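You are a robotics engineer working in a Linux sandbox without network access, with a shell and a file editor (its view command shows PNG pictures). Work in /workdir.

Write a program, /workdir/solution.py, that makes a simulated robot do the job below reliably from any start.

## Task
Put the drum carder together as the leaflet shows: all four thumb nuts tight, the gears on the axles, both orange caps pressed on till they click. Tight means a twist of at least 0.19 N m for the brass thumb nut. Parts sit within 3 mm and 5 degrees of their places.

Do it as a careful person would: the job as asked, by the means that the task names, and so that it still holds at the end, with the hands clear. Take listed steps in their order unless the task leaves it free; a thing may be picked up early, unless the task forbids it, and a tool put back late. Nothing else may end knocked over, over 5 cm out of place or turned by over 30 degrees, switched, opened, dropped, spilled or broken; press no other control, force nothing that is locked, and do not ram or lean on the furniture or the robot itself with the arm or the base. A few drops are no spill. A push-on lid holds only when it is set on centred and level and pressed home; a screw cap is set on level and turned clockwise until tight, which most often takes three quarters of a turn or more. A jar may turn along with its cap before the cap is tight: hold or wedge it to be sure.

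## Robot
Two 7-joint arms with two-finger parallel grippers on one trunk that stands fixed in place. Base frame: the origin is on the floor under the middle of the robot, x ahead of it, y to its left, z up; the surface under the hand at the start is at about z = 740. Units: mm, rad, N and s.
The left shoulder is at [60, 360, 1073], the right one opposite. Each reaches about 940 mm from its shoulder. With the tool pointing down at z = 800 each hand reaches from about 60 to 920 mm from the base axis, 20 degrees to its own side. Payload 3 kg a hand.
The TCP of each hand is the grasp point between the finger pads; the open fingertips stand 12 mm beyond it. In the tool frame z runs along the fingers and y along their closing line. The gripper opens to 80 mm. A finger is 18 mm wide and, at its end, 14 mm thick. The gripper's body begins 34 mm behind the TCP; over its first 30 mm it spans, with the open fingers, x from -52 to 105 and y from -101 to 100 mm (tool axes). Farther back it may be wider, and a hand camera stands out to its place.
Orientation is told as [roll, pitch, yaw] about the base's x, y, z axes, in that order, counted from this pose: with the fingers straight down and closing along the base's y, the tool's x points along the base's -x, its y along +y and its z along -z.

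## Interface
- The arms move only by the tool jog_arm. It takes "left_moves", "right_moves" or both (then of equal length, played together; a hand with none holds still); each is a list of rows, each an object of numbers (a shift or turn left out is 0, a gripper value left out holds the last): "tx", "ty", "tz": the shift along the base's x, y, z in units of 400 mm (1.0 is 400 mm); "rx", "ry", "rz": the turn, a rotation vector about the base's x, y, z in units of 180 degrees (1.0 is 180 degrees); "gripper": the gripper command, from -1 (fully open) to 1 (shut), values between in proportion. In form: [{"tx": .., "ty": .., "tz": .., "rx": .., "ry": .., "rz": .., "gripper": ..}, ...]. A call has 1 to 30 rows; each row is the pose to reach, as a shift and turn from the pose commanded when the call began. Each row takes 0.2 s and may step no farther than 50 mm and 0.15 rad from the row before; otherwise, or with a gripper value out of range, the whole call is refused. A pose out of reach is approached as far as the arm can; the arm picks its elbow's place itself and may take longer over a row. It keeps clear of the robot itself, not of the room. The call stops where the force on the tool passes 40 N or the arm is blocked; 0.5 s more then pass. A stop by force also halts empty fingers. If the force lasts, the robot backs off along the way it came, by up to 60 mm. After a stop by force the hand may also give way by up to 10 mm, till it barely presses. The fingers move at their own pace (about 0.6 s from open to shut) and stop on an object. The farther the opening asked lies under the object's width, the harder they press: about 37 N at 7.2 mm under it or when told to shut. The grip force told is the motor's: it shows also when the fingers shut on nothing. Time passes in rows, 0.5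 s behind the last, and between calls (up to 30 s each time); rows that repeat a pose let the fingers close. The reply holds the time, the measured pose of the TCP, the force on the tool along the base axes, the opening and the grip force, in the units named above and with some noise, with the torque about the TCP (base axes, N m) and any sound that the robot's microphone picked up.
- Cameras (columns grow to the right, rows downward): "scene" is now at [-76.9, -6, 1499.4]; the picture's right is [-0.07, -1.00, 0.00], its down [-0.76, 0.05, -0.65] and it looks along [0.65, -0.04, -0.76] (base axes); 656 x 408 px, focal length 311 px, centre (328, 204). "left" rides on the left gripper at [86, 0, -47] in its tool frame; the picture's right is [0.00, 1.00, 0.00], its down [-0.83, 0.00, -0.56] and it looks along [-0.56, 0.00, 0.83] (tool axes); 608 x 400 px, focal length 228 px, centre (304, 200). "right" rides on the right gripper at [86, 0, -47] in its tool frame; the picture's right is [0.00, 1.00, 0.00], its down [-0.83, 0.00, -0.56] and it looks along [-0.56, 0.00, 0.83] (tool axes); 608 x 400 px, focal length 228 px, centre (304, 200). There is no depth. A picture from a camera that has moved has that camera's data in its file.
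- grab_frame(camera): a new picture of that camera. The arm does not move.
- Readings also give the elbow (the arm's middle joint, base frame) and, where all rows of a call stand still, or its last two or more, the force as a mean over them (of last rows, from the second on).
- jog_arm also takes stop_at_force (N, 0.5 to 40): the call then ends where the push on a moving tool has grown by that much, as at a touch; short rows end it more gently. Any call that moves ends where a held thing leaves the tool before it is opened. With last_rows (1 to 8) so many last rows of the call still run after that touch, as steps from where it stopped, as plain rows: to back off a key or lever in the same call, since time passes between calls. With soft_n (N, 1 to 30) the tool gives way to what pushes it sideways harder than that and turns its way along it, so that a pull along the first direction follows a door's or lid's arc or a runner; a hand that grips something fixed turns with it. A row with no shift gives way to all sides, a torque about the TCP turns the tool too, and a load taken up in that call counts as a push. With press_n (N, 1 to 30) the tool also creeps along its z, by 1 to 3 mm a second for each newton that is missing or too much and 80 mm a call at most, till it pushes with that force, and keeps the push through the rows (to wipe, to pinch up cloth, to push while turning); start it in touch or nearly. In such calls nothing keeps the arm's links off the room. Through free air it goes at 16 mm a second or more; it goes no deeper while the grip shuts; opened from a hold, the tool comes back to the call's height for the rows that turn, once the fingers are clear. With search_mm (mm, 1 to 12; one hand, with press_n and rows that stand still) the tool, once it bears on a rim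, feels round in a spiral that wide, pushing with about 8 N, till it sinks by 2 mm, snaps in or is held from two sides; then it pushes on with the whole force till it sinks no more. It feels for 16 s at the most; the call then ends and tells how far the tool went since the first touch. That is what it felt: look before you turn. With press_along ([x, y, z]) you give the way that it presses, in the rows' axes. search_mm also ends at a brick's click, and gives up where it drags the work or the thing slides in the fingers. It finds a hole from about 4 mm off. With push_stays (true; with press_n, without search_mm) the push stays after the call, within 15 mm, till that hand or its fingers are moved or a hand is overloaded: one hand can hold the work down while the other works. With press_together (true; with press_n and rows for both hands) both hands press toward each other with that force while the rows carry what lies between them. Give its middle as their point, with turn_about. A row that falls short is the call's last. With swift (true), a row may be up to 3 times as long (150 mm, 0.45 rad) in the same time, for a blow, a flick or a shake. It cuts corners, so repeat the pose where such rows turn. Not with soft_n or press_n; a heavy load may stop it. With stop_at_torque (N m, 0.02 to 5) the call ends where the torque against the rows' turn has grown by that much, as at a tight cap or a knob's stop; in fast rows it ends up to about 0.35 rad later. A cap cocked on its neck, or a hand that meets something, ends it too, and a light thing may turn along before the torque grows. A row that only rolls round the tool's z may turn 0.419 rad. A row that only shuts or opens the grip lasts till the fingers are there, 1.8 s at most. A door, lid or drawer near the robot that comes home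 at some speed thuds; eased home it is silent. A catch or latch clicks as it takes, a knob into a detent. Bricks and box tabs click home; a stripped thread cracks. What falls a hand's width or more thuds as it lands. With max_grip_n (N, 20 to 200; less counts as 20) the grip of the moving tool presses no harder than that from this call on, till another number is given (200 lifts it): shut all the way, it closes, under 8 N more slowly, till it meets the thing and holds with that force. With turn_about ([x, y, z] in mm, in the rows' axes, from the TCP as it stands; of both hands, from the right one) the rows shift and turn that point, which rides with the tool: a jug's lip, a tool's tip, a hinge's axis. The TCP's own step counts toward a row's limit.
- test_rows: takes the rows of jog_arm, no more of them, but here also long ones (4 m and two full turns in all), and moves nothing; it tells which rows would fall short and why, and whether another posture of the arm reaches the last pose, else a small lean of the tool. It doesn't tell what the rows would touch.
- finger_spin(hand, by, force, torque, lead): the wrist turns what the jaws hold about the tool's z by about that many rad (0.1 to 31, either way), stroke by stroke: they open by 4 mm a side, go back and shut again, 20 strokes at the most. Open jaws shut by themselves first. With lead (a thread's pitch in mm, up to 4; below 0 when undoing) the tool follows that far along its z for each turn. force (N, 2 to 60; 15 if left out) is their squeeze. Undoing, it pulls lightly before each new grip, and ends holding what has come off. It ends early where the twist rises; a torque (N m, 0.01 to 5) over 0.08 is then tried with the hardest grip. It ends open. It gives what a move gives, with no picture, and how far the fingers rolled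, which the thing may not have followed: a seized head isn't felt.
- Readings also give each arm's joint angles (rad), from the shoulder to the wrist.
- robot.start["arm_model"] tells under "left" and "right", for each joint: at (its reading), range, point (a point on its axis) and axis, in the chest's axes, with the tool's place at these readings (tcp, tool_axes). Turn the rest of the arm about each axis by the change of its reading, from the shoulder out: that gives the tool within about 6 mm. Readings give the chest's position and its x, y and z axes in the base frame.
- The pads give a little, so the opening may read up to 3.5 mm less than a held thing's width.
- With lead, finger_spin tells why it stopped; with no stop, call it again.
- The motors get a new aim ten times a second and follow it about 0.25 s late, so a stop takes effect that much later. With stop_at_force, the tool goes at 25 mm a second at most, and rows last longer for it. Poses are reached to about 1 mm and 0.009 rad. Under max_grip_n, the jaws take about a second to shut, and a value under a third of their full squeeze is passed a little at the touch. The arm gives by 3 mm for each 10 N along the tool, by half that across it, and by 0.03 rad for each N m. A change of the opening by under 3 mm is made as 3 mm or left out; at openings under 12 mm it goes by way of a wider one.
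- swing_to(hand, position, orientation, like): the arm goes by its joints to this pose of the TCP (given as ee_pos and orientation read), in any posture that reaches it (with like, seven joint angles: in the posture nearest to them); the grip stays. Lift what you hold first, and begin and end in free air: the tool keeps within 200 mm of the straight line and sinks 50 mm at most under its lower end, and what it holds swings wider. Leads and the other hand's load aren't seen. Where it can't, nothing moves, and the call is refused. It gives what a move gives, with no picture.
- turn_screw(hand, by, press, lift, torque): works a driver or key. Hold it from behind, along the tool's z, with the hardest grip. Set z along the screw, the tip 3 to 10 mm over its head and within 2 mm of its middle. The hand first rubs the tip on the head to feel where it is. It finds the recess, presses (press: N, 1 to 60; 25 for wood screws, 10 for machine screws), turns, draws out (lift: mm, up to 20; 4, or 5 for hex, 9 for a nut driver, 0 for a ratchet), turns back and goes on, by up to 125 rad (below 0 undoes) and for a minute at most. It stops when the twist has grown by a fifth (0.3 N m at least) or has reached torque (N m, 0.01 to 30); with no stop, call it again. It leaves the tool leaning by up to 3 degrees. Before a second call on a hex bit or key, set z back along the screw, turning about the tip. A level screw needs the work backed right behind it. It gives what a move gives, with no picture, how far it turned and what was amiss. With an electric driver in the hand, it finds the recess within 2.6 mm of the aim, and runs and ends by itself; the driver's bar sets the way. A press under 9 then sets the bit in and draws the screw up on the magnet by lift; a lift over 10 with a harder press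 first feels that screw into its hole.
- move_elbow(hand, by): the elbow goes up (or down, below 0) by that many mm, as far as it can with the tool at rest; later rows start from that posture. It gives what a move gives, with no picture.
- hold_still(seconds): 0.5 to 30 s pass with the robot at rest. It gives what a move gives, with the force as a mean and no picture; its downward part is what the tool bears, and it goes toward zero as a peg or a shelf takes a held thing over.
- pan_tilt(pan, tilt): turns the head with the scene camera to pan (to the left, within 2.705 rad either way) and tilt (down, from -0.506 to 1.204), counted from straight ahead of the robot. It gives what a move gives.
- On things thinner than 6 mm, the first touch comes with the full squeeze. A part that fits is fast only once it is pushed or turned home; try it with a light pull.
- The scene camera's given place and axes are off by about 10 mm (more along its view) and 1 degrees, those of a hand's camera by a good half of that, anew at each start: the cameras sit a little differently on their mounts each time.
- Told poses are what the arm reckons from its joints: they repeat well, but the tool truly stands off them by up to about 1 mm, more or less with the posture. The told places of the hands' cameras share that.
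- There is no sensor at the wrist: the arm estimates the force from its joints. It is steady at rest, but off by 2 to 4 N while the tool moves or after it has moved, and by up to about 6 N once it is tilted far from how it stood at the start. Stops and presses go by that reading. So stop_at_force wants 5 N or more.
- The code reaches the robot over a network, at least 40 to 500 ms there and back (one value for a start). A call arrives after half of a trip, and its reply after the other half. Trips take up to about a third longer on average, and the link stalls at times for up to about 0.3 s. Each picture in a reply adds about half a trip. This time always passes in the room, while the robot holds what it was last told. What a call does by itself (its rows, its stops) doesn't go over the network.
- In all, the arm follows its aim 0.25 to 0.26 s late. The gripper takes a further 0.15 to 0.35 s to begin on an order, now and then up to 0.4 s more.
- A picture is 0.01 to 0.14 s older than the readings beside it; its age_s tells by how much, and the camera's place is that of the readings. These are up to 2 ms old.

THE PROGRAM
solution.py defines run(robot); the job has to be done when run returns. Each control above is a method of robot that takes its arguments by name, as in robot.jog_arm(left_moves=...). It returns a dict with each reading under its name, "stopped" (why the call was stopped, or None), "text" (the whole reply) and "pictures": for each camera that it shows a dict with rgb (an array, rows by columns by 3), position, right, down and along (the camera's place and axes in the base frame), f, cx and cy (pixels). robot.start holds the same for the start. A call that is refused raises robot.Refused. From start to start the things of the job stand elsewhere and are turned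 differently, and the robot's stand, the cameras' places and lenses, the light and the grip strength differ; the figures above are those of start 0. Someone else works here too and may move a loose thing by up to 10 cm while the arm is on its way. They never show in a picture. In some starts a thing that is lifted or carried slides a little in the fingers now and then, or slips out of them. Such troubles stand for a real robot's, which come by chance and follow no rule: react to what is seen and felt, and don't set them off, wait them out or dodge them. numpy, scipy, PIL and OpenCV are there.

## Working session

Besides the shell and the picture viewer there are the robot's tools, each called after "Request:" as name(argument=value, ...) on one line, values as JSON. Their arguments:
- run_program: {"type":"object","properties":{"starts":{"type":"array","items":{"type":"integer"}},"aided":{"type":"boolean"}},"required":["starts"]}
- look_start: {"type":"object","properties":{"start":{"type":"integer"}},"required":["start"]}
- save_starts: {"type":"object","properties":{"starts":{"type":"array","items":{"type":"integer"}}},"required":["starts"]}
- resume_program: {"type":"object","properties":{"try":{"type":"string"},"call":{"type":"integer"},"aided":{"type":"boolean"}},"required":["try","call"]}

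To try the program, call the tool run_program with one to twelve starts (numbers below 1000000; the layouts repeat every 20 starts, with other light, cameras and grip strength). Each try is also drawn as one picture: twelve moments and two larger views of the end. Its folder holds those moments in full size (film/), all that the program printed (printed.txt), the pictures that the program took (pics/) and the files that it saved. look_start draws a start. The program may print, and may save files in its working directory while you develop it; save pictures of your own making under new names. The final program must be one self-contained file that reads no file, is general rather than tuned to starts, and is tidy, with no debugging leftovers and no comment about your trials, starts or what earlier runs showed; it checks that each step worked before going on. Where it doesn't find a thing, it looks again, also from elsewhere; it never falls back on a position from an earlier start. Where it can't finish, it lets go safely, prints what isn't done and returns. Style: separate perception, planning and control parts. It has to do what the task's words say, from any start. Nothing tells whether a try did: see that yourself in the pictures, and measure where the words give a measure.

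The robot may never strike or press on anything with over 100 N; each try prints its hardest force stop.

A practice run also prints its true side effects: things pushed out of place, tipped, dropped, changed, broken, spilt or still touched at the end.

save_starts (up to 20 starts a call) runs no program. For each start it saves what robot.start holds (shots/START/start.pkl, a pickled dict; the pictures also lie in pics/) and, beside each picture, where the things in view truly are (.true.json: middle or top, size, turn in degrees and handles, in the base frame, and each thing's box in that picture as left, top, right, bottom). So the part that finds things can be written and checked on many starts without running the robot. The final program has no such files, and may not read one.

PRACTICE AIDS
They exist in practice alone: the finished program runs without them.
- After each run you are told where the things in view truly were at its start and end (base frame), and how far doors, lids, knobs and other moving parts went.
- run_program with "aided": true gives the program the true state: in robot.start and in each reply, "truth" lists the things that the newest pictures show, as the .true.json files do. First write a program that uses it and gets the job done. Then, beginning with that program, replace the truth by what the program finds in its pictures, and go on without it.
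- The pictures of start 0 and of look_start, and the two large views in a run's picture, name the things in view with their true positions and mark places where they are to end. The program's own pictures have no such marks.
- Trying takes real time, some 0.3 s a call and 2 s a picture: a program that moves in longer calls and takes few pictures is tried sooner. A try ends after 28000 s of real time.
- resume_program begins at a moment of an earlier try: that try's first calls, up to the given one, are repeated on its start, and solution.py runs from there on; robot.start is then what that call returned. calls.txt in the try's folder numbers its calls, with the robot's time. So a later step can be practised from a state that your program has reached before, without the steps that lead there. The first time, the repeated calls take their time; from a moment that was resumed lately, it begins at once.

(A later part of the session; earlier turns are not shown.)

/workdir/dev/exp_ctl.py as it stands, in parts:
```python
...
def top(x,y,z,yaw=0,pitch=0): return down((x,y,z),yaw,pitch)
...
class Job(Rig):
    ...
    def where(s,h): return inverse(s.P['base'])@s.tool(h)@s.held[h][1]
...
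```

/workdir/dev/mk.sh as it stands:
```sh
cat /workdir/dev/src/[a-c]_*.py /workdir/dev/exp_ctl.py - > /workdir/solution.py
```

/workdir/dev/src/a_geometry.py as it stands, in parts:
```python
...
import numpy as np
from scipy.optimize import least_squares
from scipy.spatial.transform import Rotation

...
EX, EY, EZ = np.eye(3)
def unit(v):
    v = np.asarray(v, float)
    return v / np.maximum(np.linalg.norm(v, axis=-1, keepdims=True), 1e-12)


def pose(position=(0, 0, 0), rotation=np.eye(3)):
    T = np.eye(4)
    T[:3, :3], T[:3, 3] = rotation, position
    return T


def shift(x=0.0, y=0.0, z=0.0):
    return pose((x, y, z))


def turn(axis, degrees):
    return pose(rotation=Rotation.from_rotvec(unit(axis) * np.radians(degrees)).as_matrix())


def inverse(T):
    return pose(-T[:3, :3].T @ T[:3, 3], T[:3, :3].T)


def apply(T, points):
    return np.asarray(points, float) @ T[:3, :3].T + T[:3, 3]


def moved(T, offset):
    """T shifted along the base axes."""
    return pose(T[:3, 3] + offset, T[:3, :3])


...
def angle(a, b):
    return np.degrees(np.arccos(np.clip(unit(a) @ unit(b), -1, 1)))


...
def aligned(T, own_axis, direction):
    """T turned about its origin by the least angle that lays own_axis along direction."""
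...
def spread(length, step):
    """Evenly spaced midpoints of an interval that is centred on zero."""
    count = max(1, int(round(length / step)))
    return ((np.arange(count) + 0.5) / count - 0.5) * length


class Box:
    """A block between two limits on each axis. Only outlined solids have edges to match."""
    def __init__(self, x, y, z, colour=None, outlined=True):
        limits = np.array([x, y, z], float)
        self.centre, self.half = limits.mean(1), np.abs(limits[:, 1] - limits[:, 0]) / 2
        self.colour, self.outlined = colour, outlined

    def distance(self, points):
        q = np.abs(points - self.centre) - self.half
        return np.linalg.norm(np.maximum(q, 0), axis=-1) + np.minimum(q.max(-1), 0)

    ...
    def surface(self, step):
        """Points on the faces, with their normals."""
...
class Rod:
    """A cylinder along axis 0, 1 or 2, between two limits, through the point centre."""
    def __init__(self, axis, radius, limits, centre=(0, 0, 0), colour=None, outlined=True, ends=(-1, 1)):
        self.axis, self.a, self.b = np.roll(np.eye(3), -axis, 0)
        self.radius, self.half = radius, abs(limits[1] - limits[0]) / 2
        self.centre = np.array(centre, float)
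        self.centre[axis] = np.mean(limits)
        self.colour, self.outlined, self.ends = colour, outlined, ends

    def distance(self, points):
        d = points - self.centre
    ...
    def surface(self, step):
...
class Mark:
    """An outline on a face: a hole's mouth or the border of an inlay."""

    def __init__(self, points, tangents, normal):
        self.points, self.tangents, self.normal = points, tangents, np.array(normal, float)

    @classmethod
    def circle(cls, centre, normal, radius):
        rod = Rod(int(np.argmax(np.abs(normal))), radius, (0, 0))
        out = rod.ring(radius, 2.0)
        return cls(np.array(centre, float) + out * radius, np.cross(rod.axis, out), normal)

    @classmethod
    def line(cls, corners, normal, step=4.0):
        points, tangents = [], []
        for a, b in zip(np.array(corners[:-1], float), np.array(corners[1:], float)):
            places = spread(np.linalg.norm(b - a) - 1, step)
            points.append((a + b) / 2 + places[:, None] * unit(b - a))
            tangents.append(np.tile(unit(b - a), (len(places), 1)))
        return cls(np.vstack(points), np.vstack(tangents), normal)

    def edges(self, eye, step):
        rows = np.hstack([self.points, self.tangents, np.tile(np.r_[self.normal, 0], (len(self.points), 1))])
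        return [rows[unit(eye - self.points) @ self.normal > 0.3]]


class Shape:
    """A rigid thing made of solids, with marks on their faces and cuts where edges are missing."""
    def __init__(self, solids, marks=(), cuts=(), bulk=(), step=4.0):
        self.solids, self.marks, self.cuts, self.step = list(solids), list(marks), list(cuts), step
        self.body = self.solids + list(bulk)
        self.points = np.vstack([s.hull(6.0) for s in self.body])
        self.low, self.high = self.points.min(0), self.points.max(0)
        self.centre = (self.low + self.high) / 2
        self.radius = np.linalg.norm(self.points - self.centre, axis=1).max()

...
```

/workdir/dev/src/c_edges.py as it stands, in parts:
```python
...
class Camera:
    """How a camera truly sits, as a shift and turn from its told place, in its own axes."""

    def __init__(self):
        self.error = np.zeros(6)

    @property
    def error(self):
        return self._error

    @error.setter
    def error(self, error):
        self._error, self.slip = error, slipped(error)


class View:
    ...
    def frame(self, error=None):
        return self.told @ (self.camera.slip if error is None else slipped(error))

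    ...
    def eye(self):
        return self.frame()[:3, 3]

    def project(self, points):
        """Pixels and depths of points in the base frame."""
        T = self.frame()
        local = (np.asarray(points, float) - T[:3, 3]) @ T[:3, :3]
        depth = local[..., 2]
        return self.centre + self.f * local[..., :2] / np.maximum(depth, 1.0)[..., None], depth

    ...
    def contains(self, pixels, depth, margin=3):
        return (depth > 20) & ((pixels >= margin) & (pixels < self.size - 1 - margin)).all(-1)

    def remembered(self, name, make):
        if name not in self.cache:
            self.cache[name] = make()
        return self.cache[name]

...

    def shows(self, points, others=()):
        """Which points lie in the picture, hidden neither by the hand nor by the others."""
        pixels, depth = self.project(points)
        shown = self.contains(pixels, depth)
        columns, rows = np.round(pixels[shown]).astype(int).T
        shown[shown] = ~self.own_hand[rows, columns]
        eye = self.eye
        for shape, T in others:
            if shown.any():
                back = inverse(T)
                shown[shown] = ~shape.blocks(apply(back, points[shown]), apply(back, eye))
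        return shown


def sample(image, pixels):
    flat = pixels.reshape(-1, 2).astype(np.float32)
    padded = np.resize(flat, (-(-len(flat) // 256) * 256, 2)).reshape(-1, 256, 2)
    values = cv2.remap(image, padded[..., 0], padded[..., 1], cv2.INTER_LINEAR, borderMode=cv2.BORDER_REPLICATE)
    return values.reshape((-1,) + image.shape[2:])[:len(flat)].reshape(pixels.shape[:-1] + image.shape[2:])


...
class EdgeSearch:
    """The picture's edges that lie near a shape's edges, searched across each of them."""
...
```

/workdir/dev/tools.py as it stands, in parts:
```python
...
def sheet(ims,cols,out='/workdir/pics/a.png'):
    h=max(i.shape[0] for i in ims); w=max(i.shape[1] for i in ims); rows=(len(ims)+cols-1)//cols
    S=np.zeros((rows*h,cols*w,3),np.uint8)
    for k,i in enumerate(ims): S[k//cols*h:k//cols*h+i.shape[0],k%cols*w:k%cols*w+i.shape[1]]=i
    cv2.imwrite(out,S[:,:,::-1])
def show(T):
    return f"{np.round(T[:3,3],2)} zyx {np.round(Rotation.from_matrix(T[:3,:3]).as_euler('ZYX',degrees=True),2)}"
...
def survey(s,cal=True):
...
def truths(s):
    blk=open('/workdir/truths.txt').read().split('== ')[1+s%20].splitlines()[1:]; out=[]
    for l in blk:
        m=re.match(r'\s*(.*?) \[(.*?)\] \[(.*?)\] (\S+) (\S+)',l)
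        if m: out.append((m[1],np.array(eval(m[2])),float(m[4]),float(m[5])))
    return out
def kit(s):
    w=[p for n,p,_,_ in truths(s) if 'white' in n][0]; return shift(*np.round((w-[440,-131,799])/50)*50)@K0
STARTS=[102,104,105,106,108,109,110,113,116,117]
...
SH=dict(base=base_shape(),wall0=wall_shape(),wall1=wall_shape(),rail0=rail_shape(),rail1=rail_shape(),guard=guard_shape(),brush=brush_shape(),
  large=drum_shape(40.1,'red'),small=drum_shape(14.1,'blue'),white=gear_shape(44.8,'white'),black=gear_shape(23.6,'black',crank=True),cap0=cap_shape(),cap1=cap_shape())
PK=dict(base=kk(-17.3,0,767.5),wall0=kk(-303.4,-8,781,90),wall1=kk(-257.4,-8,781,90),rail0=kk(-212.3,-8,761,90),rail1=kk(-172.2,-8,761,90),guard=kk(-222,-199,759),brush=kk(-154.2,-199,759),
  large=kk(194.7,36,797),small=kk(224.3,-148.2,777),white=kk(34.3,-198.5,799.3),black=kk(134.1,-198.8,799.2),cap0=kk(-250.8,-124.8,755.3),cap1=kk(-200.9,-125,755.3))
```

View /workdir/pics/a.png

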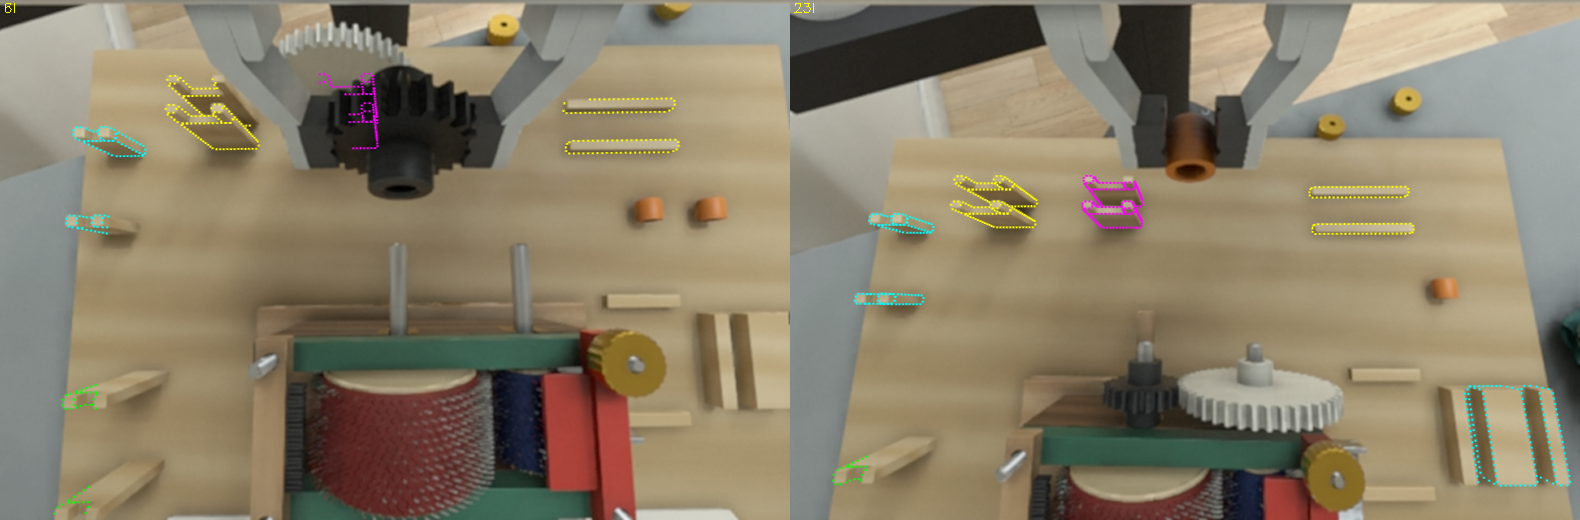

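```bash
cd /workdir; cp -r dev/src dev/src_old; sed -i 's#dev/src/\[a-c\]#dev/src_old/[a-c]#' dev/mk.sh; cat > dev/src/b_models.py <<'E'


# =====================================================================================
# The kit and the hand. The carder's frame lies on top of the base, amid the four studs:
# x runs from the chute to the brush, y from the front to the back, z up. Every part is
# described as it stands in the finished carder, about an origin of its own.
# =====================================================================================

UP, DOWN = (0, 0, 1), (0, 0, -1)
SIDES = (-1, 1)
STUD_X, STUD_Y, STUD_TOP = 76.0, 34.0, 102.0
PIN_X, PIN_Y, PIN_TOP = -102.0, 12.0, 12.0
SMALL_AXLE_X, LARGE_AXLE_X, AXLE_Z, AXLE_TIP = -51.0, 18.0, 56.5, -90.5
BOARD_THICKNESS = 7.0


def holes(places, half_height, radius=3.2):
    return [Mark.circle((x, y, s * half_height), (0, 0, s), radius) for x, y in places for s in SIDES]


def base_shape():
    solids = [Box((-122, 122), (-52, 52), (-14.5, 0), "wood")]
    solids += [Rod(2, 2.9, (0, STUD_TOP), (sx * STUD_X, sy * STUD_Y, 0), ends=(1,)) for sx in SIDES for sy in SIDES]
    solids += [Rod(2, 2.9, (0, PIN_TOP), (PIN_X, s * PIN_Y, 0), ends=(1,)) for s in SIDES]
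    label = Mark.line([(x, -52, z) for x, z in ((-36, -14), (36, -14), (36, -3.5), (-36, -3.5), (-36, -14))], -EY)
    return Shape(solids, [label], bulk=[Box((-115, 115), (-45, 45), (-20, -14.5))], step=5.0)


def wall_shape():
    marks, notches = holes([(-STUD_X, 0), (STUD_X, 0)], 31), []
    for x, s in itertools.product((SMALL_AXLE_X, LARGE_AXLE_X), SIDES):
        notches.append(Box((x - 5.4, x + 5.4), (-8, 8), (20.5, 32)))
        marks.append(Mark.line([(x + s * 5.4, -7, 31), (x + s * 5.4, 7, 31)], UP))
        marks.append(Mark.line([(x + a, s * 7, z) for a, z in ((-11.5, 31), (-11.5, 12), (11.5, 12), (11.5, 31))], s * EY))
    return Shape([Box((-88, 88), (-7, 7), (-31, 31), "walnut")], marks, notches)


def rail_shape():
    return Shape([Box((-88, 88), (-7, 7), (-7, 7), "green")], holes([(-STUD_X, 0), (STUD_X, 0)], 7))


def cross_bar_shape(colour, blade):
    return Shape([Box((-7, 7), (-44, 44), (-5, 5), colour), blade], holes([(0, -STUD_Y), (0, STUD_Y)], 5))


def chute_shape():
    return Shape([Box((-14, 14), (-22, 22), (0, 32.5), "wood"), Box((-20, 38), (-25, 25), (32.5, 34), "steel")]
                 + [Box((-20, 20), (s * 23.5, s * 25), (34, 44), "steel") for s in SIDES], step=3.0)


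def drum_shape(radius, colour):
    """radius is that of the wooden core. Cloth and wire teeth lie around it."""
    return Shape([Rod(1, radius + 1.3, (-22, 22), colour=colour), Rod(1, radius, (-24.1, 24.1), colour="wood"),
                  Rod(1, 8, (-25.3, 25.3), outlined=False),
                  Rod(1, 4.7, (AXLE_TIP + 0.5, -25.3), ends=(-1,)), Rod(1, 4.7, (25.3, 42), ends=(1,))],
                 bulk=[Rod(1, radius + 6, (-25, 25))], step=3.0)


def gear_shape(radius, colour, crank=()):
    solids = [Rod(1, radius, (-5.1, 5.1), colour=colour)]
    solids += [Rod(1, 10.8, (s * 5, s * 17.7), colour=colour, ends=(s,)) for s in SIDES]
    return Shape(solids + list(crank), [Mark.circle((0, s * 17.7, 0), s * EY, 5) for s in SIDES], step=3.0)


def crank_solids():
    return [Box((-6, 6), (-17.7, -12.5), (-45.5, -8), "black"),
            Rod(1, 6.7, (-47.5, -17.7), (0, 0, -39.2), "wood", ends=(-1,))]


def nut_shape():
    return Shape([Rod(2, 12.5, (-2.3, 7), colour="brass"), Rod(2, 7, (-7, -2.3), colour="brass", ends=(-1,))],
                 holes([(0, 0)], 7, 2.7), step=2.5)


def cap_shape():
    return Shape([Rod(1, 8.3, (-8, 8), colour="orange")], [Mark.circle((0, 8, 0), EY, 5.3)], step=2.0)


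def cradle(x, y, half_width, near, far, height):
    return [Box((x - half_width, x + half_width), (y + s * near, y + s * far), (0, height), outlined=False) for s in SIDES]


def board_shape():
    """The kit's board with its racks and cradles, about the middle of its top."""
    racks = [Box((-286, -203), (-42, 28), (0, 13), outlined=False)]
    racks += cradle(-156.3, -6.5, 29, 41, 49.5, 7) + cradle(-151, -198, 44.5, 14, 22, 7)
    racks += cradle(231.5, 35, 13, 29, 37, 53) + cradle(261, -149, 13, 29, 37, 33)
    racks += cradle(71, -198, 19, 7.3, 13.2, 53.5) + cradle(171, -198, 19, 7.3, 13.2, 53.5)
    return Shape([Box((-299.5, 299.5), (-274.5, 274.5), (-BOARD_THICKNESS, 0))] + racks, step=15.0)


LEAFLET = Shape([Box((-218, 222), (0, 315), (-2, 0), outlined=False)])
LEAFLET_ON_BOARD = shift(0, 100, 0) @ turn(EX, 60)


def finger_shape(width):
    """Both fingers in the tool frame."""
    solids = []
    for s, inner in itertools.product(SIDES, [width / 2]):
        solids += [Box((-9, 9), (s * inner, s * (inner + 14)), (-6, 12)),
                   Box((-9.5, 9.5), (s * (inner + 7), s * (inner + 20)), (-14, -6)),
                   Box((-10, 10), (s * (inner + 11), s * (inner + 25)), (-22, -14)),
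                   Box((-10.5, 10.5), (s * (inner + 8), s * (inner + 26)), (-34, -22))]
    return Shape(solids)


def pad_outline(width):
    """The edges of the finger pads that the hand's camera sees, in the tool frame."""
    marks = []
    for s in SIDES:
        for normal, *ends in ((EX, (8.9, 2, 10.25), (8.9, 12, 10.25)), (EX, (8.9, 9.3, 9.2), (8.9, 9.3, -4.2)),
                              (EX, (8.9, 14.33, 8.2), (8.9, 14.33, -4.2)), (-EZ, (8.9, 7.97, -5.25), (-7.7, 7.97, -5.25)),
                              (-EZ, (-7.73, 2, -5.25), (-7.73, 7.5, -5.25))):
            marks.append(Mark.line([(x, s * (width / 2 + y), z) for x, y, z in ends], normal, 1.0))
    return Shape([Box((-1, 1), (-1, 1), (-40, -38), outlined=False)], marks)


def hand_shape(width):
    """The fingers, the gripper's body, its camera and the wrist in the tool frame."""
    return Shape(finger_shape(width).solids + [
        Box((-21, 21), (-101, 101), (-50, -34)), Box((-26, 26), (-102, 102), (-75, -50)),
        Box((-32, 32), (-102, 102), (-104, -75)), Box((-52, -26), (-18, 18), (-82, -45)),
        Box((78, 107), (-15, 15), (-84, -49)), Box((26, 78), (-15, 15), (-110, -60)),
        Rod(2, 48, (-150, -104)), Rod(2, 85, (-260, -150))])
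E
python - <<'E'
s=open('dev/tools.py').read()
s=s[:s.index('SH=dict')]+'''SH=dict(base=base_shape(),wall0=wall_shape(),wall1=wall_shape(),rail0=rail_shape(),rail1=rail_shape(),guard=cross_bar_shape('red',Box((7,28),(-25,25),(-5,0),'red')),brush=cross_bar_shape('wood',Box((-14,-7),(-23,23),(-4,3),'black')),
  large=drum_shape(40.1,'red'),small=drum_shape(14.1,'blue'),white=gear_shape(44.8,'white'),black=gear_shape(23.6,'black',crank_solids()),cap0=cap_shape(),cap1=cap_shape())
'''+s[s.index('PK=dict'):]
open('dev/tools.py','w').write(s)
E
cat > /tmp/t.py <<'E'
exec(open('dev/tools.py').read())
rows=[]
for s in STARTS:
    V=survey(s); K=kit(s); things=[(SH[k],K@PK[k]) for k in SH]; nut=nut_shape()
    things+=[(nut,shift(*p)) for n,p,y,t in truths(s) if 'nut' in n and t<15]
    ch=chute_shape(); things+=[(ch,shift(*p)@turn(EZ,y)@shift(-9,0,-22)) for n,p,y,t in truths(s) if 'chute' in n and t<1]
    bd=Shape([Box((-150,0),(-150,-70),(740,747),'board')]); tb=Shape([Box((-420,-345),(-240,-190),(730,740),'table')]); things+=[(bd,K),(tb,K)]
    for vi,v in enumerate(V):
        im=cv2.GaussianBlur(v.rgb.astype(np.float32),(0,0),1.0); med=np.median(v.rgb.reshape(-1,3),0)
        for sh,T in things:
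            for so in sh.solids:
                if so.colour:
                    p,n=so.surface(6. if so.colour not in ('board','table') else 15.); P=apply(T,p); N=n@T[:3,:3].T; ok=(unit(v.eye-P)*N).sum(1)>0.4
                    P=P[ok]+N[ok]*.6; N=N[ok]; ok=v.shows(P,things)
                    if ok.any(): rows+=[(s,vi,so.colour,c,med,nz) for c,nz in zip(sample(im,v.project(P[ok])[0]),N[ok,2])]
pickle.dump(rows,open('/tmp/col.pkl','wb'))
names=sorted({r[2] for r in rows}); cols=dict(wood=(200,160,100),board=(255,220,160),walnut=(110,60,30),green=(0,200,0),red=(255,0,0),blue=(0,0,255),white=(255,255,255),black=(90,90,90),orange=(255,128,0),brass=(255,255,0),steel=(0,255,255),table=(255,0,255))
A=np.zeros((700,700,3),np.uint8); B=A.copy(); rng=np.random.default_rng(0); pts=[]
for n in names:
    R=[r for r in rows if r[2]==n]; c=np.array([r[3] for r in R])+8; m=np.array([r[4].mean() for r in R])+8
    f=np.c_[np.log(c[:,0]/c[:,1]),np.log(c[:,1]/c[:,2]),np.log(c.mean(1)/m)]
    print(n,len(R),np.percentile(f,[10,50,90],axis=0).T.round(2).tolist())
    pts+=[(f[i],n) for i in rng.choice(len(f),1500)]
for i in rng.permutation(len(pts)):
    f,n=pts[i]; cv2.circle(A,(int(260+f[0]*260),int(480-f[1]*260)),1,cols[n],-1); cv2.circle(B,(int(260+(f[0]+f[1])*170),int(250-f[2]*200)),1,cols[n],-1)
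sheet([A,B],2)
for s in STARTS:
    for n in ('board','table'):
        c=np.array([r[3] for r in rows if r[2]==n and r[0]==s])+8; print(s,n,np.median(np.c_[np.log(c[:,0]/c[:,1]),np.log(c[:,1]/c[:,2])],0),np.median(c).round(),end='   ')
    print()
E
python /tmp/t.py
```

```text
black 6404 [[-0.03, 0.08, 0.21], [0.0, 0.15, 0.33], [-1.44, -0.92, -0.26]]
blue 4153 [[-0.21, -0.1, 0.03], [-0.49, -0.33, -0.01], [-0.86, -0.53, -0.15]]
board 7125 [[0.09, 0.15, 0.22], [0.25, 0.32, 0.39], [-0.1, 0.09, 0.45]]
brass 11029 [[0.08, 0.24, 0.33], [0.5, 0.88, 1.09], [-0.74, -0.34, 0.3]]
green 17285 [[-0.59, -0.44, -0.05], [0.18, 0.29, 0.39], [-1.1, -0.52, -0.3]]
orange 3289 [[0.36, 0.5, 0.59], [0.48, 0.69, 0.94], [-0.47, -0.12, 0.26]]
red 15398 [[0.43, 0.82, 1.1], [0.04, 0.14, 0.28], [-0.99, -0.41, -0.05]]
steel 5917 [[-0.03, 0.0, 0.08], [-0.02, 0.04, 0.15], [-0.31, 0.03, 0.54]]
table 1601 [[-0.09, -0.04, 0.06], [-0.03, 0.02, 0.11], [-0.01, 0.14, 0.24]]
walnut 25019 [[0.18, 0.28, 0.41], [0.24, 0.36, 0.54], [-1.34, -0.85, -0.34]]
white 11570 [[-0.01, 0.06, 0.18], [0.07, 0.16, 0.32], [-0.42, -0.03, 0.36]]
wood 91846 [[0.14, 0.2, 0.28], [0.25, 0.32, 0.42], [-0.24, 0.02, 0.26]]
102 board [0.14 0.26] 143.0   102 table [-0.04 -0.03] 160.0   
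104 board [0.19 0.36] 193.0   104 table [-0.02  0.02] 115.0   
105 board [0.2  0.35] 145.0   105 table [0.03 0.08] 183.0   
106 board [0.15 0.31] 142.0   106 table [-0.06  0.01] 138.0   
108 board [0.13 0.32] 140.0   108 table [-0.06  0.02] 153.0   
109 board [0.1  0.27] 163.0   109 table [-0.08 -0.02] 172.0   
110 board [0.09 0.26] 120.0   110 table [-0.09 -0.03] 133.0   
113 board [0.21 0.38] 165.0   113 table [-0.03  0.03] 136.0   
116 board [0.18 0.39] 149.0   116 table [0.   0.08] 134.0   
117 board [0.15 0.29] 119.0   117 table [-0.04 -0.01] 126.0   
```

View /workdir/pics/a.png

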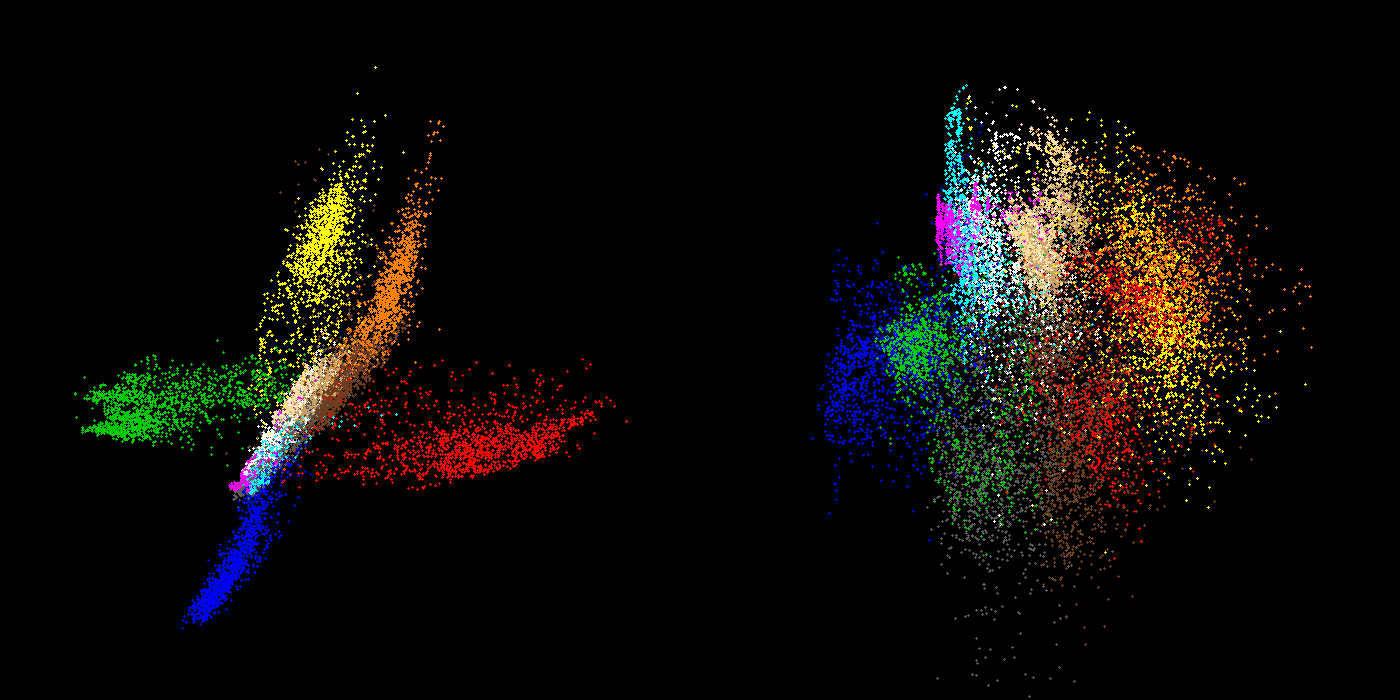

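```bash
cd /workdir; python - <<'E'
s=open('dev/src/a_geometry.py').read()
s=s.replace("from scipy.optimize import least_squares\n","from scipy.ndimage import maximum_filter\nfrom scipy.optimize import least_squares\nfrom scipy.spatial import ConvexHull\n")
s=s.replace('''        self.colour, self.outlined = colour, outlined

    def distance''','''        self.colour, self.outlined, self.volume = colour, outlined, 8 * self.half.prod()

    def distance''')
s=s.replace('''        self.colour, self.outlined, self.ends = colour, outlined, ends
''','''        self.colour, self.outlined, self.ends = colour, outlined, ends
        self.volume = 2 * np.pi * radius ** 2 * self.half
''')
s=s.replace('''        self.points, self.tangents, self.normal = points, tangents, np.array(normal, float)
''','''        self.centre = points.mean(0)
        self.offsets, self.tangents, self.normal = points - self.centre, tangents, np.array(normal, float)
''').replace('''        rows = np.hstack([self.points, self.tangents, np.tile(np.r_[self.normal, 0], (len(self.points), 1))])
        return [rows[unit(eye - self.points) @ self.normal > 0.3]]
''','''        points = self.centre + self.offsets
        rows = np.hstack([points, self.tangents, np.tile(np.r_[self.normal, 0], (len(points), 1))])
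        return [rows[unit(eye - points) @ self.normal > 0.3]]
''')
s=s.replace('''        self.body = self.solids + list(bulk)
''','''        self.bulk = list(bulk)
        self.body = self.solids + self.bulk
''')
s=s.replace('''    def distance(self, points):
        return np.min([s.distance(points) for s in self.body], 0)
''','''    @classmethod
    def joined(cls, pieces):
        """One shape out of pairs of a shape and its offset."""
        def gathered(name):
            found = [(copy.copy(item), offset) for shape, offset in pieces for item in getattr(shape, name)]
            for item, offset in found:
                item.centre = item.centre + offset
            return [item for item, _ in found]
        return cls(*map(gathered, ("solids", "marks", "cuts", "bulk")), step=5.0)

    def distance(self, points):
        return np.min([s.distance(points) for s in self.body], 0)
''')
s+='''
    def resting_sides(self):
        """The shape's own directions that can point down while it lies still on a flat top."""
        mass = np.average([s.centre for s in self.solids], 0, [s.volume for s in self.solids])
        hull, sides = ConvexHull(self.points - mass), []
        for corners, plane in zip(hull.points[hull.simplices], hull.equations):
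            shares = np.linalg.lstsq(corners.T, plane[:3], rcond=None)[0]
            if shares.min() > -1e-9 and all(angle(plane[:3], side) > 5 for side in sides):
                sides.append(plane[:3])
        return sides
'''
open('dev/src/a_geometry.py','w').write(s)
s=open('dev/src/b_models.py').read()
a=s.index('def finger_shape')
s=s[:a]+'''@dataclass(eq=False)
class Kind:
    """What is known of a part before it is seen."""
    name: str
    shape: Shape
    seats: list = field(default_factory=list)       # its places in the carder
    racks: list = field(default_factory=list)       # its places on the board, if it has a rack
    entry: float = 0.0                              # how far from its seat it meets the studs or the axle
    way: tuple = UP                                 # the side from which it goes on
    pinches: list = field(default_factory=list)     # (point, closing axis, width) where the fingers can hold it
    axis: np.ndarray = None                         # about which it may be turned freely
    reversible: bool = False                        # whether it fits end for end
    leanings: tuple = ()                            # degrees by which it may lean on a step

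    def resting_poses(self):
        sides = self.shape.resting_sides() + [apply(turn(EX, lean), DOWN) for lean in self.leanings]
        if self.axis is not None:
            levels = {round(float(side @ self.axis) * 8): side for side in sides}
            sides = list(levels.values())
        return [aligned(np.eye(4), side, DOWN) for side in sides]


def along_bar(places, height, width):
    return [((x, 0, height), EY, width) for x in places]


def around(axis, radius, width, closing):
    """Pinches all round an axis, at a radius from it."""
    turns = [turn(axis, degrees) for degrees in range(0, 360, 15)]
    return [(apply(T, radius), apply(T, closing), width) for T in turns]


STUDS = [(sx * STUD_X, sy * STUD_Y) for sx in SIDES for sy in SIDES]
FRONT = (0, -1, 0)

BASE = Kind("base", base_shape(), racks=[shift(19.5, 0, 20)])
WALL = Kind("side wall", wall_shape(), [(0, s * STUD_Y, 31) for s in (1, -1)],
            [shift(x, -7.5, 34) @ turn(EZ, 90) for x in (-221.5, -267.5)], STUD_TOP)
CHUTE = Kind("feed chute", chute_shape(), [(PIN_X, 0, 0)], entry=PIN_TOP)
SMALL_DRUM = Kind("small drum", drum_shape(14.1, "blue"), [(SMALL_AXLE_X, 0, AXLE_Z)], [shift(261, -149, 30)], 27, axis=EY)
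LARGE_DRUM = Kind("large drum", drum_shape(40.1, "red"), [(LARGE_AXLE_X, 0, AXLE_Z)], [shift(231.5, 35, 50)], 53, axis=EY)
RAIL = Kind("bearing rail", rail_shape(), [(0, s * STUD_Y, 69) for s in (1, -1)],
            [shift(x, -7.5, 14) @ turn(EZ, 90) for x in (-136.3, -176.3)], 40, reversible=True)
GUARD = Kind("drum guard", cross_bar_shape("red", Box((7, 28), (-25, 25), (-5, 0), "red")),
             [(-STUD_X, 0, 81)], [shift(-186, -198.5, 12)], 26)
BRUSH = Kind("brush bar", cross_bar_shape("wood", Box((-14, -7), (-23, 23), (-4, 3), "black")),
             [(STUD_X, 0, 81)], [shift(-118, -198.5, 12)], 26)
NUT = Kind("thumb nut", nut_shape(), [(x, y, 93) for x, y in STUDS], entry=16, axis=EZ, leanings=(22, 50))
BLACK_GEAR = Kind("crank gear", gear_shape(23.6, "black", crank_solids()), [(LARGE_AXLE_X, -59, AXLE_Z)],
                  [shift(171, -198, 52.3)], 49, FRONT)
WHITE_GEAR = Kind("white gear", gear_shape(44.8, "white"), [(SMALL_AXLE_X, -59, AXLE_Z)],
                  [shift(71, -198, 52.3)], 49, FRONT, axis=EY, reversible=True)
CAP = Kind("axle cap", cap_shape(), [(x, -85.5, AXLE_Z) for x in (SMALL_AXLE_X, LARGE_AXLE_X)],
           [shift(x, -124.5, 8.3) for x in (-164.8, -214.8)], 13, FRONT, axis=EY)
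STEPS = [WALL, CHUTE, SMALL_DRUM, LARGE_DRUM, RAIL, GUARD, BRUSH, NUT, BLACK_GEAR, WHITE_GEAR, CAP]
BOARD = board_shape()


'''+s[a:]
open('dev/src/b_models.py','w').write(s)
E
cat > dev/src/e_finding.py <<'E'


# =====================================================================================
# Perception: finding a thing anywhere on the table by its colours and edges
# =====================================================================================

# Middle and spread of log(red / green), log(green / blue) and log(brightness / the picture's median).
COLOURS = {
    "red": ((0.85, 0.14, -0.4), (0.33, 0.15, 0.8)), "green": ((-0.45, 0.29, -0.6), (0.22, 0.15, 0.7)),
    "blue": ((-0.12, -0.37, -0.5), (0.15, 0.2, 0.7)), "brass": ((0.23, 0.95, -0.2), (0.12, 0.27, 0.9)),
    "orange": ((0.52, 0.75, -0.1), (0.12, 0.27, 0.7)), "walnut": ((0.3, 0.38, -0.9), (0.13, 0.17, 0.45)),
    "wood": ((0.19, 0.32, 0.05), (0.1, 0.12, 0.5)), "black": ((0.05, 0.1, -1.2), (0.15, 0.2, 0.55)),
    "white": ((0.04, 0.13, 0.15), (0.09, 0.12, 0.5)), "steel": ((0.0, 0.04, 0.1), (0.08, 0.1, 0.7))}


def likeness(view, colour):
    """How well each pixel matches a colour, between 0 and 1."""
    def tints():
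        r, g, b = cv2.split(cv2.GaussianBlur(view.rgb.astype(np.float32), (0, 0), 1.0) + 8)
        return np.log(cv2.merge([r / g, g / b, (r + g + b) / np.median(r + g + b)]))
    middle, width = np.array(COLOURS[colour], np.float32)
    return 1 / (1 + (((view.remembered("tints", tints) - middle) / width) ** 2).sum(-1) ** 2 / 5)


def edge_field(view):
    """The direction of the edges near each pixel, as the cosine and sine of its double angle."""
    dx, dy = (cv2.Sobel(view.tones, -1, *order, scale=1 / 8) for order in ((1, 0), (0, 1)))
    field = cv2.merge([(dy * dy - dx * dx).sum(-1), -2 * (dx * dy).sum(-1)])
    field /= np.linalg.norm(field, axis=-1, keepdims=True) + 2 * EdgeSearch.FAINT ** 2
    return 2 * cv2.GaussianBlur(field, (0, 0), 1.8)


def coloured_points(shape, step):
    """Points on the shape's outer faces, with their normals and the names of their colours."""
    points, normals, names = [], [], []
    for solid in shape.solids:
        if solid.colour:
            p, n = solid.surface(step)
            outer = np.min([s.distance(p + 0.6 * n) for s in shape.solids], 0) > 0
            points, normals, names = points + [p[outer]], normals + [n[outer]], names + [solid.colour] * outer.sum()
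    return np.vstack(points), np.vstack(normals), np.array(names)


def colour_match(shape, T, views, others=()):
    """How well the pictures show the shape's colours at this pose, each colour counting alike."""
    points, normals, names = coloured_points(shape, shape.radius / 8)
    points, normals = apply(T, points + 0.6 * normals), normals @ T[:3, :3].T
    matches = {}
    for view in views:
        seen = (unit(view.eye - points) * normals).sum(1) > 0.3
        seen[seen] = view.shows(points[seen], list(others) + [(shape, T)] + [c for c in view.carried if c[0] is not shape])
        for name in set(names[seen]):
            pixels = view.project(points[seen & (names == name)])[0]
            matches.setdefault(name, []).extend(sample(view.remembered(name, lambda: likeness(view, name)), pixels))
    return float(np.mean([np.mean(m) for m in matches.values()])) if matches else 0.0


def thinned(count, most):
    return np.random.default_rng(0).permutation(count)[:most]


class Volume:
    """What the pictures say of each cell in a block of space: its colours and the edges through it."""
    CELL = 4.0
    PAIRS = np.triu_indices(3)

    def __init__(self, views, low, high, colours, known=()):
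        self.low = np.array(low, float)
        axes = [np.arange(a, b + self.CELL, self.CELL, np.float32) for a, b in zip(low, high)]
        cells = np.stack(np.meshgrid(*axes, indexing="ij"), -1)
        self.size, cells = np.array(cells.shape[:3]), cells.reshape(-1, 3)
        sums, seen = np.zeros((6 + len(colours), len(cells)), np.float32), np.full(len(cells), 0.7, np.float32)
        for view in views:
            pixels, depth = view.project(cells)
            inside = np.flatnonzero(view.contains(pixels, depth) & (depth < 520))
            columns, rows = np.round(pixels[inside]).astype(int).T
            inside = inside[~(view.own_hand | view.covered(list(known) + view.carried))[rows, columns]]
            if len(inside):
                pixels = pixels[inside]
                sums[:6, inside] += self.edge_forms(view, pixels)
                for k, name in enumerate(colours):
                    sums[6 + k, inside] += sample(view.remembered(name, lambda: likeness(view, name)), pixels)
                seen[inside] += 1
        layers = np.ascontiguousarray((sums / seen).reshape(-1, *self.size).transpose(3, 0, 1, 2))
        self.edges, self.colours = layers[:, :6], {name: layers[:, 6 + k] for k, name in enumerate(colours)}

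    def edge_forms(self, view, pixels):
        """Quadratic forms that tell how well an edge along a direction in space fits the picture."""
        cosine, sine = sample(view.remembered("field", lambda: edge_field(view)), pixels).T
        x, y = ((pixels - view.centre) / view.f).astype(np.float32).T
        right, down, along = view.frame()[:3, :3].T.astype(np.float32)[..., None]
        a, b = (right - x * along) / np.sqrt(1 + x * x), (down - y * along) / np.sqrt(1 + y * y)
        i, j = self.PAIRS
        return cosine * (a[i] * a[j] - b[i] * b[j]) + sine * (a[i] * b[j] + b[i] * a[j])

    def window(self, layers, point, margin):
        x, y, z = np.round((point - [0, 0, self.low[2]]) / self.CELL).astype(int)
        return layers[np.clip(z, 0, self.size[2] - 1), ..., margin + x:self.size[0] - margin + x,
                      margin + y:self.size[1] - margin + y]

    def matches(self, shape, rest, most):
        """The likeliest poses of a shape that lies like rest, at any place and heading: (score, pose)."""
        eyes = [apply(inverse(rest), rest[:3, 3] + [x, y, 400]) for x, y in ((0, 0), (250, 0), (-250, 0), (0, 250), (0, -250))]
        edges = np.vstack([shape.edges(eye) for eye in eyes])
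        edges = edges[thinned(len(edges), 50)]
        points, normals, names = coloured_points(shape, shape.radius / 12)
        upper = np.flatnonzero(normals @ rest[2, :3] > -0.1)
        chosen = np.concatenate([upper[names[upper] == name][thinned((names[upper] == name).sum(), 30 // len(set(names)))]
                                 for name in sorted(set(names))])
        reach = np.linalg.norm(apply(rest, np.vstack([edges[:, :3], points[chosen]]))[:, :2], axis=1).max()
        margin, (i, j) = int(reach / self.CELL) + 1, self.PAIRS
        poses = [turn(EZ, yaw) @ rest for yaw in np.degrees(spread(2 * np.pi, 1.5 * self.CELL / reach))]
        scores = np.zeros((len(poses), *(self.size[:2] - 2 * margin)), np.float32)
        for score, T in zip(scores, poses):
            for point, t in zip(apply(T, edges[:, :3]), edges[:, 3:6] @ T[:3, :3].T):
                form = (t[i] * t[j] * np.where(i == j, 1, 2) * 2 / len(edges)).astype(np.float32)
                score += np.einsum("k,kxy->xy", form, self.window(self.edges, point, margin))
            for point, name in zip(apply(T, points[chosen]), names[chosen]):
                score += self.window(self.colours[name], point, margin) / len(chosen)
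        peaks = np.argwhere(scores == maximum_filter(scores, (5, 5, 5), mode="wrap"))
        peaks = peaks[np.argsort(-scores[tuple(peaks.T)])[:most]]
        return [(scores[k, x, y], moved(poses[k], np.r_[self.low[:2] + self.CELL * (margin + np.array([x, y])), 0]))
                for k, x, y in peaks]
E
python - <<'E'
s=open('/workdir/dev/src/c_edges.py').read()
a=s.index("    @property\n    def own_hand"); b=s.index("    def shows")
s=s[:a]+'''    def covered(self, things):
        """True where the picture shows one of the things, given as pairs of shape and pose."""
        mask = np.zeros(self.rgb.shape[:2], np.uint8)
        for shape, T in things:
            for solid in shape.solids:
                pixels, depth = self.project(apply(T, solid.hull(300.0)))
                if depth.max() > 0 and np.abs(pixels).max() < 1e5:
                    cv2.fillConvexPoly(mask, cv2.convexHull(np.round(pixels).astype(np.int32)), 1)
        return cv2.dilate(mask, np.ones((7, 7), np.uint8)) > 0

    @property
    def own_hand(self):
        """True where the picture shows the fingers or the gripper's body."""
        def make():
            palm = Box((-21, 21), (-101, 101), (-36, -34))
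            return self.covered([] if self.tool is None else [(Shape(finger_shape(self.width).solids + [palm]), self.tool)])
        return self.remembered("hand", make)

'''+s[b:]
open('/workdir/dev/src/c_edges.py','w').write(s)
E
cat > /tmp/t.py <<'E'
exec(open('dev/tools.py').read())
import time
for k in STEPS: print(k.name,[np.round(-T[2,:3],2).tolist() for T in k.resting_poses()])
s=102; V=survey(s); K=kit(s); known=[(SH[k],K@PK[k]) for k in SH]
t=time.time(); vol=Volume(V,(250,-450,740),(850,500,790),['wood','steel','brass'],known); print(time.time()-t,vol.size)
for kind in (CHUTE,NUT):
    t=time.time(); M=[]
    for r in kind.resting_poses():
        for fl in (740,747):
            M+=vol.matches(kind.shape,moved(r,[0,0,fl-apply(r,kind.shape.points)[:,2].min()]),8)
    M.sort(key=lambda m:-m[0]); print(time.time()-t)
    for sc,T in M[:8]: print(round(float(sc),2),show(T))
print([t for t in truths(s) if 'nut' in t[0] or 'chute' in t[0]])
E
python /tmp/t.py
```

```text
side wall [[-0.0, -0.0, -1.0], [-0.0, -1.0, -0.0], [1.0, -0.0, -0.0], [-1.0, -0.0, -0.0], [-0.0, 1.0, -0.0], [0.0, 0.0, 1.0]]
feed chute [[-0.0, -1.0, -0.09], [0.8, -0.0, -0.59], [-0.98, -0.0, -0.18], [-0.0, 1.0, -0.09], [-0.0, -0.0, -1.0], [0.0, 0.0, 1.0]]
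small drum [[-0.97, -0.0, 0.22], [-0.0, -1.0, -0.0], [-0.0, 1.0, -0.0]]
large drum [[-0.0, -0.54, -0.84], [-0.15, 0.92, 0.35], [-0.5, -0.0, 0.87], [-0.0, -1.0, -0.0], [-0.0, 1.0, -0.0]]
bearing rail [[-0.0, -0.0, -1.0], [-0.0, -1.0, -0.0], [1.0, -0.0, -0.0], [-1.0, -0.0, -0.0], [-0.0, 1.0, -0.0], [0.0, 0.0, 1.0]]
drum guard [[-1.0, -0.0, -0.0], [-0.0, -0.0, -1.0], [-0.0, 1.0, -0.0], [-0.0, -1.0, -0.0], [0.67, -0.74, -0.0], [0.0, 0.0, 1.0], [0.67, 0.74, -0.0], [1.0, -0.0, -0.0]]
brush bar [[-0.0, -0.0, -1.0], [-0.0, -1.0, -0.0], [1.0, -0.0, -0.0], [-1.0, -0.0, -0.0], [-0.0, 1.0, -0.0], [0.0, 0.0, 1.0]]
thumb nut [[-0.66, -0.0, -0.76], [-0.89, 0.46, -0.0], [-0.0, -0.0, -1.0], [0.0, 0.0, 1.0], [-0.0, 0.37, -0.93], [-0.0, 0.77, -0.64]]
crank gear [[-0.36, 0.72, -0.59], [0.5, -0.72, 0.48], [-0.95, -0.32, -0.06], [-0.8, 0.32, -0.51], [0.95, -0.32, -0.06], [0.36, 0.72, -0.59], [-0.19, 0.72, 0.66], [0.19, 0.72, 0.66], [-0.5, -0.72, 0.48], [0.8, 0.32, -0.51], [-0.92, -0.0, -0.4], [-0.0, 0.76, -0.65], [-0.0, 1.0, -0.0], [0.16, -0.81, 0.56], [0.92, -0.0, -0.4], [-0.16, -0.81, 0.56]]
white gear [[-0.45, -0.0, 0.89], [-0.0, -1.0, -0.0], [-0.0, 1.0, -0.0]]
axle cap [[-0.28, -0.0, 0.96], [-0.0, 1.0, -0.0], [-0.0, -1.0, -0.0]]
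3.0337648391723633 [151 239  14]
6.242882013320923
1.42 [362. 182. 740.] zyx [58.7  0.   0. ]
1.14 [374. 198. 740.] zyx [-121.3    0.     0. ]
1.08 [670.   -98.   761.91] zyx [-95.09   0.   -84.73]
1.06 [782.   110.   760.77] zyx [ 91.64 -79.54  -0.  ]
1.05 [666.   -94.   768.91] zyx [-95.09   0.   -84.73]
1.05 [ 658.   -110.    768.91] zyx [-95.09   0.   -84.73]
1.05 [794.   110.   753.77] zyx [ 85.09 -79.54   0.  ]
1.03 [ 654.   -186.    761.91] zyx [-115.47    0.    -84.73]
1.8439011573791504
2.0 [442.   2. 754.] zyx [27.69  0.    0.  ]
1.93 [442.  -2. 754.] zyx [138.46   0.     0.  ]
1.92 [442.  -2. 754.] zyx [-138.46    0.      0.  ]
1.9 [470. 234. 754.] zyx [27.69  0.    0.  ]
1.89 [354.  82. 747.] zyx [27.69  0.    0.  ]
1.89 [354.  82. 747.] zyx [-166.15    0.      0.  ]
1.87 [470. 234. 754.] zyx [-166.15    0.      0.  ]
1.8 [382.  10. 754.] zyx [138.46   0.     0.  ]
[('brass thumb nut', array([354.,  82., 748.]), 178.0, 13.0), ('brass thumb nut', array([384.,  11., 754.]), -108.0, 0.0), ('brass thumb nut', array([443.,   1., 754.]), -120.0, 0.0), ('brass thumb nut', array([469., 234., 754.]), -139.0, 0.0), ('carder feed chute', array([368., 192., 762.]), 59.0, 0.0)]
```

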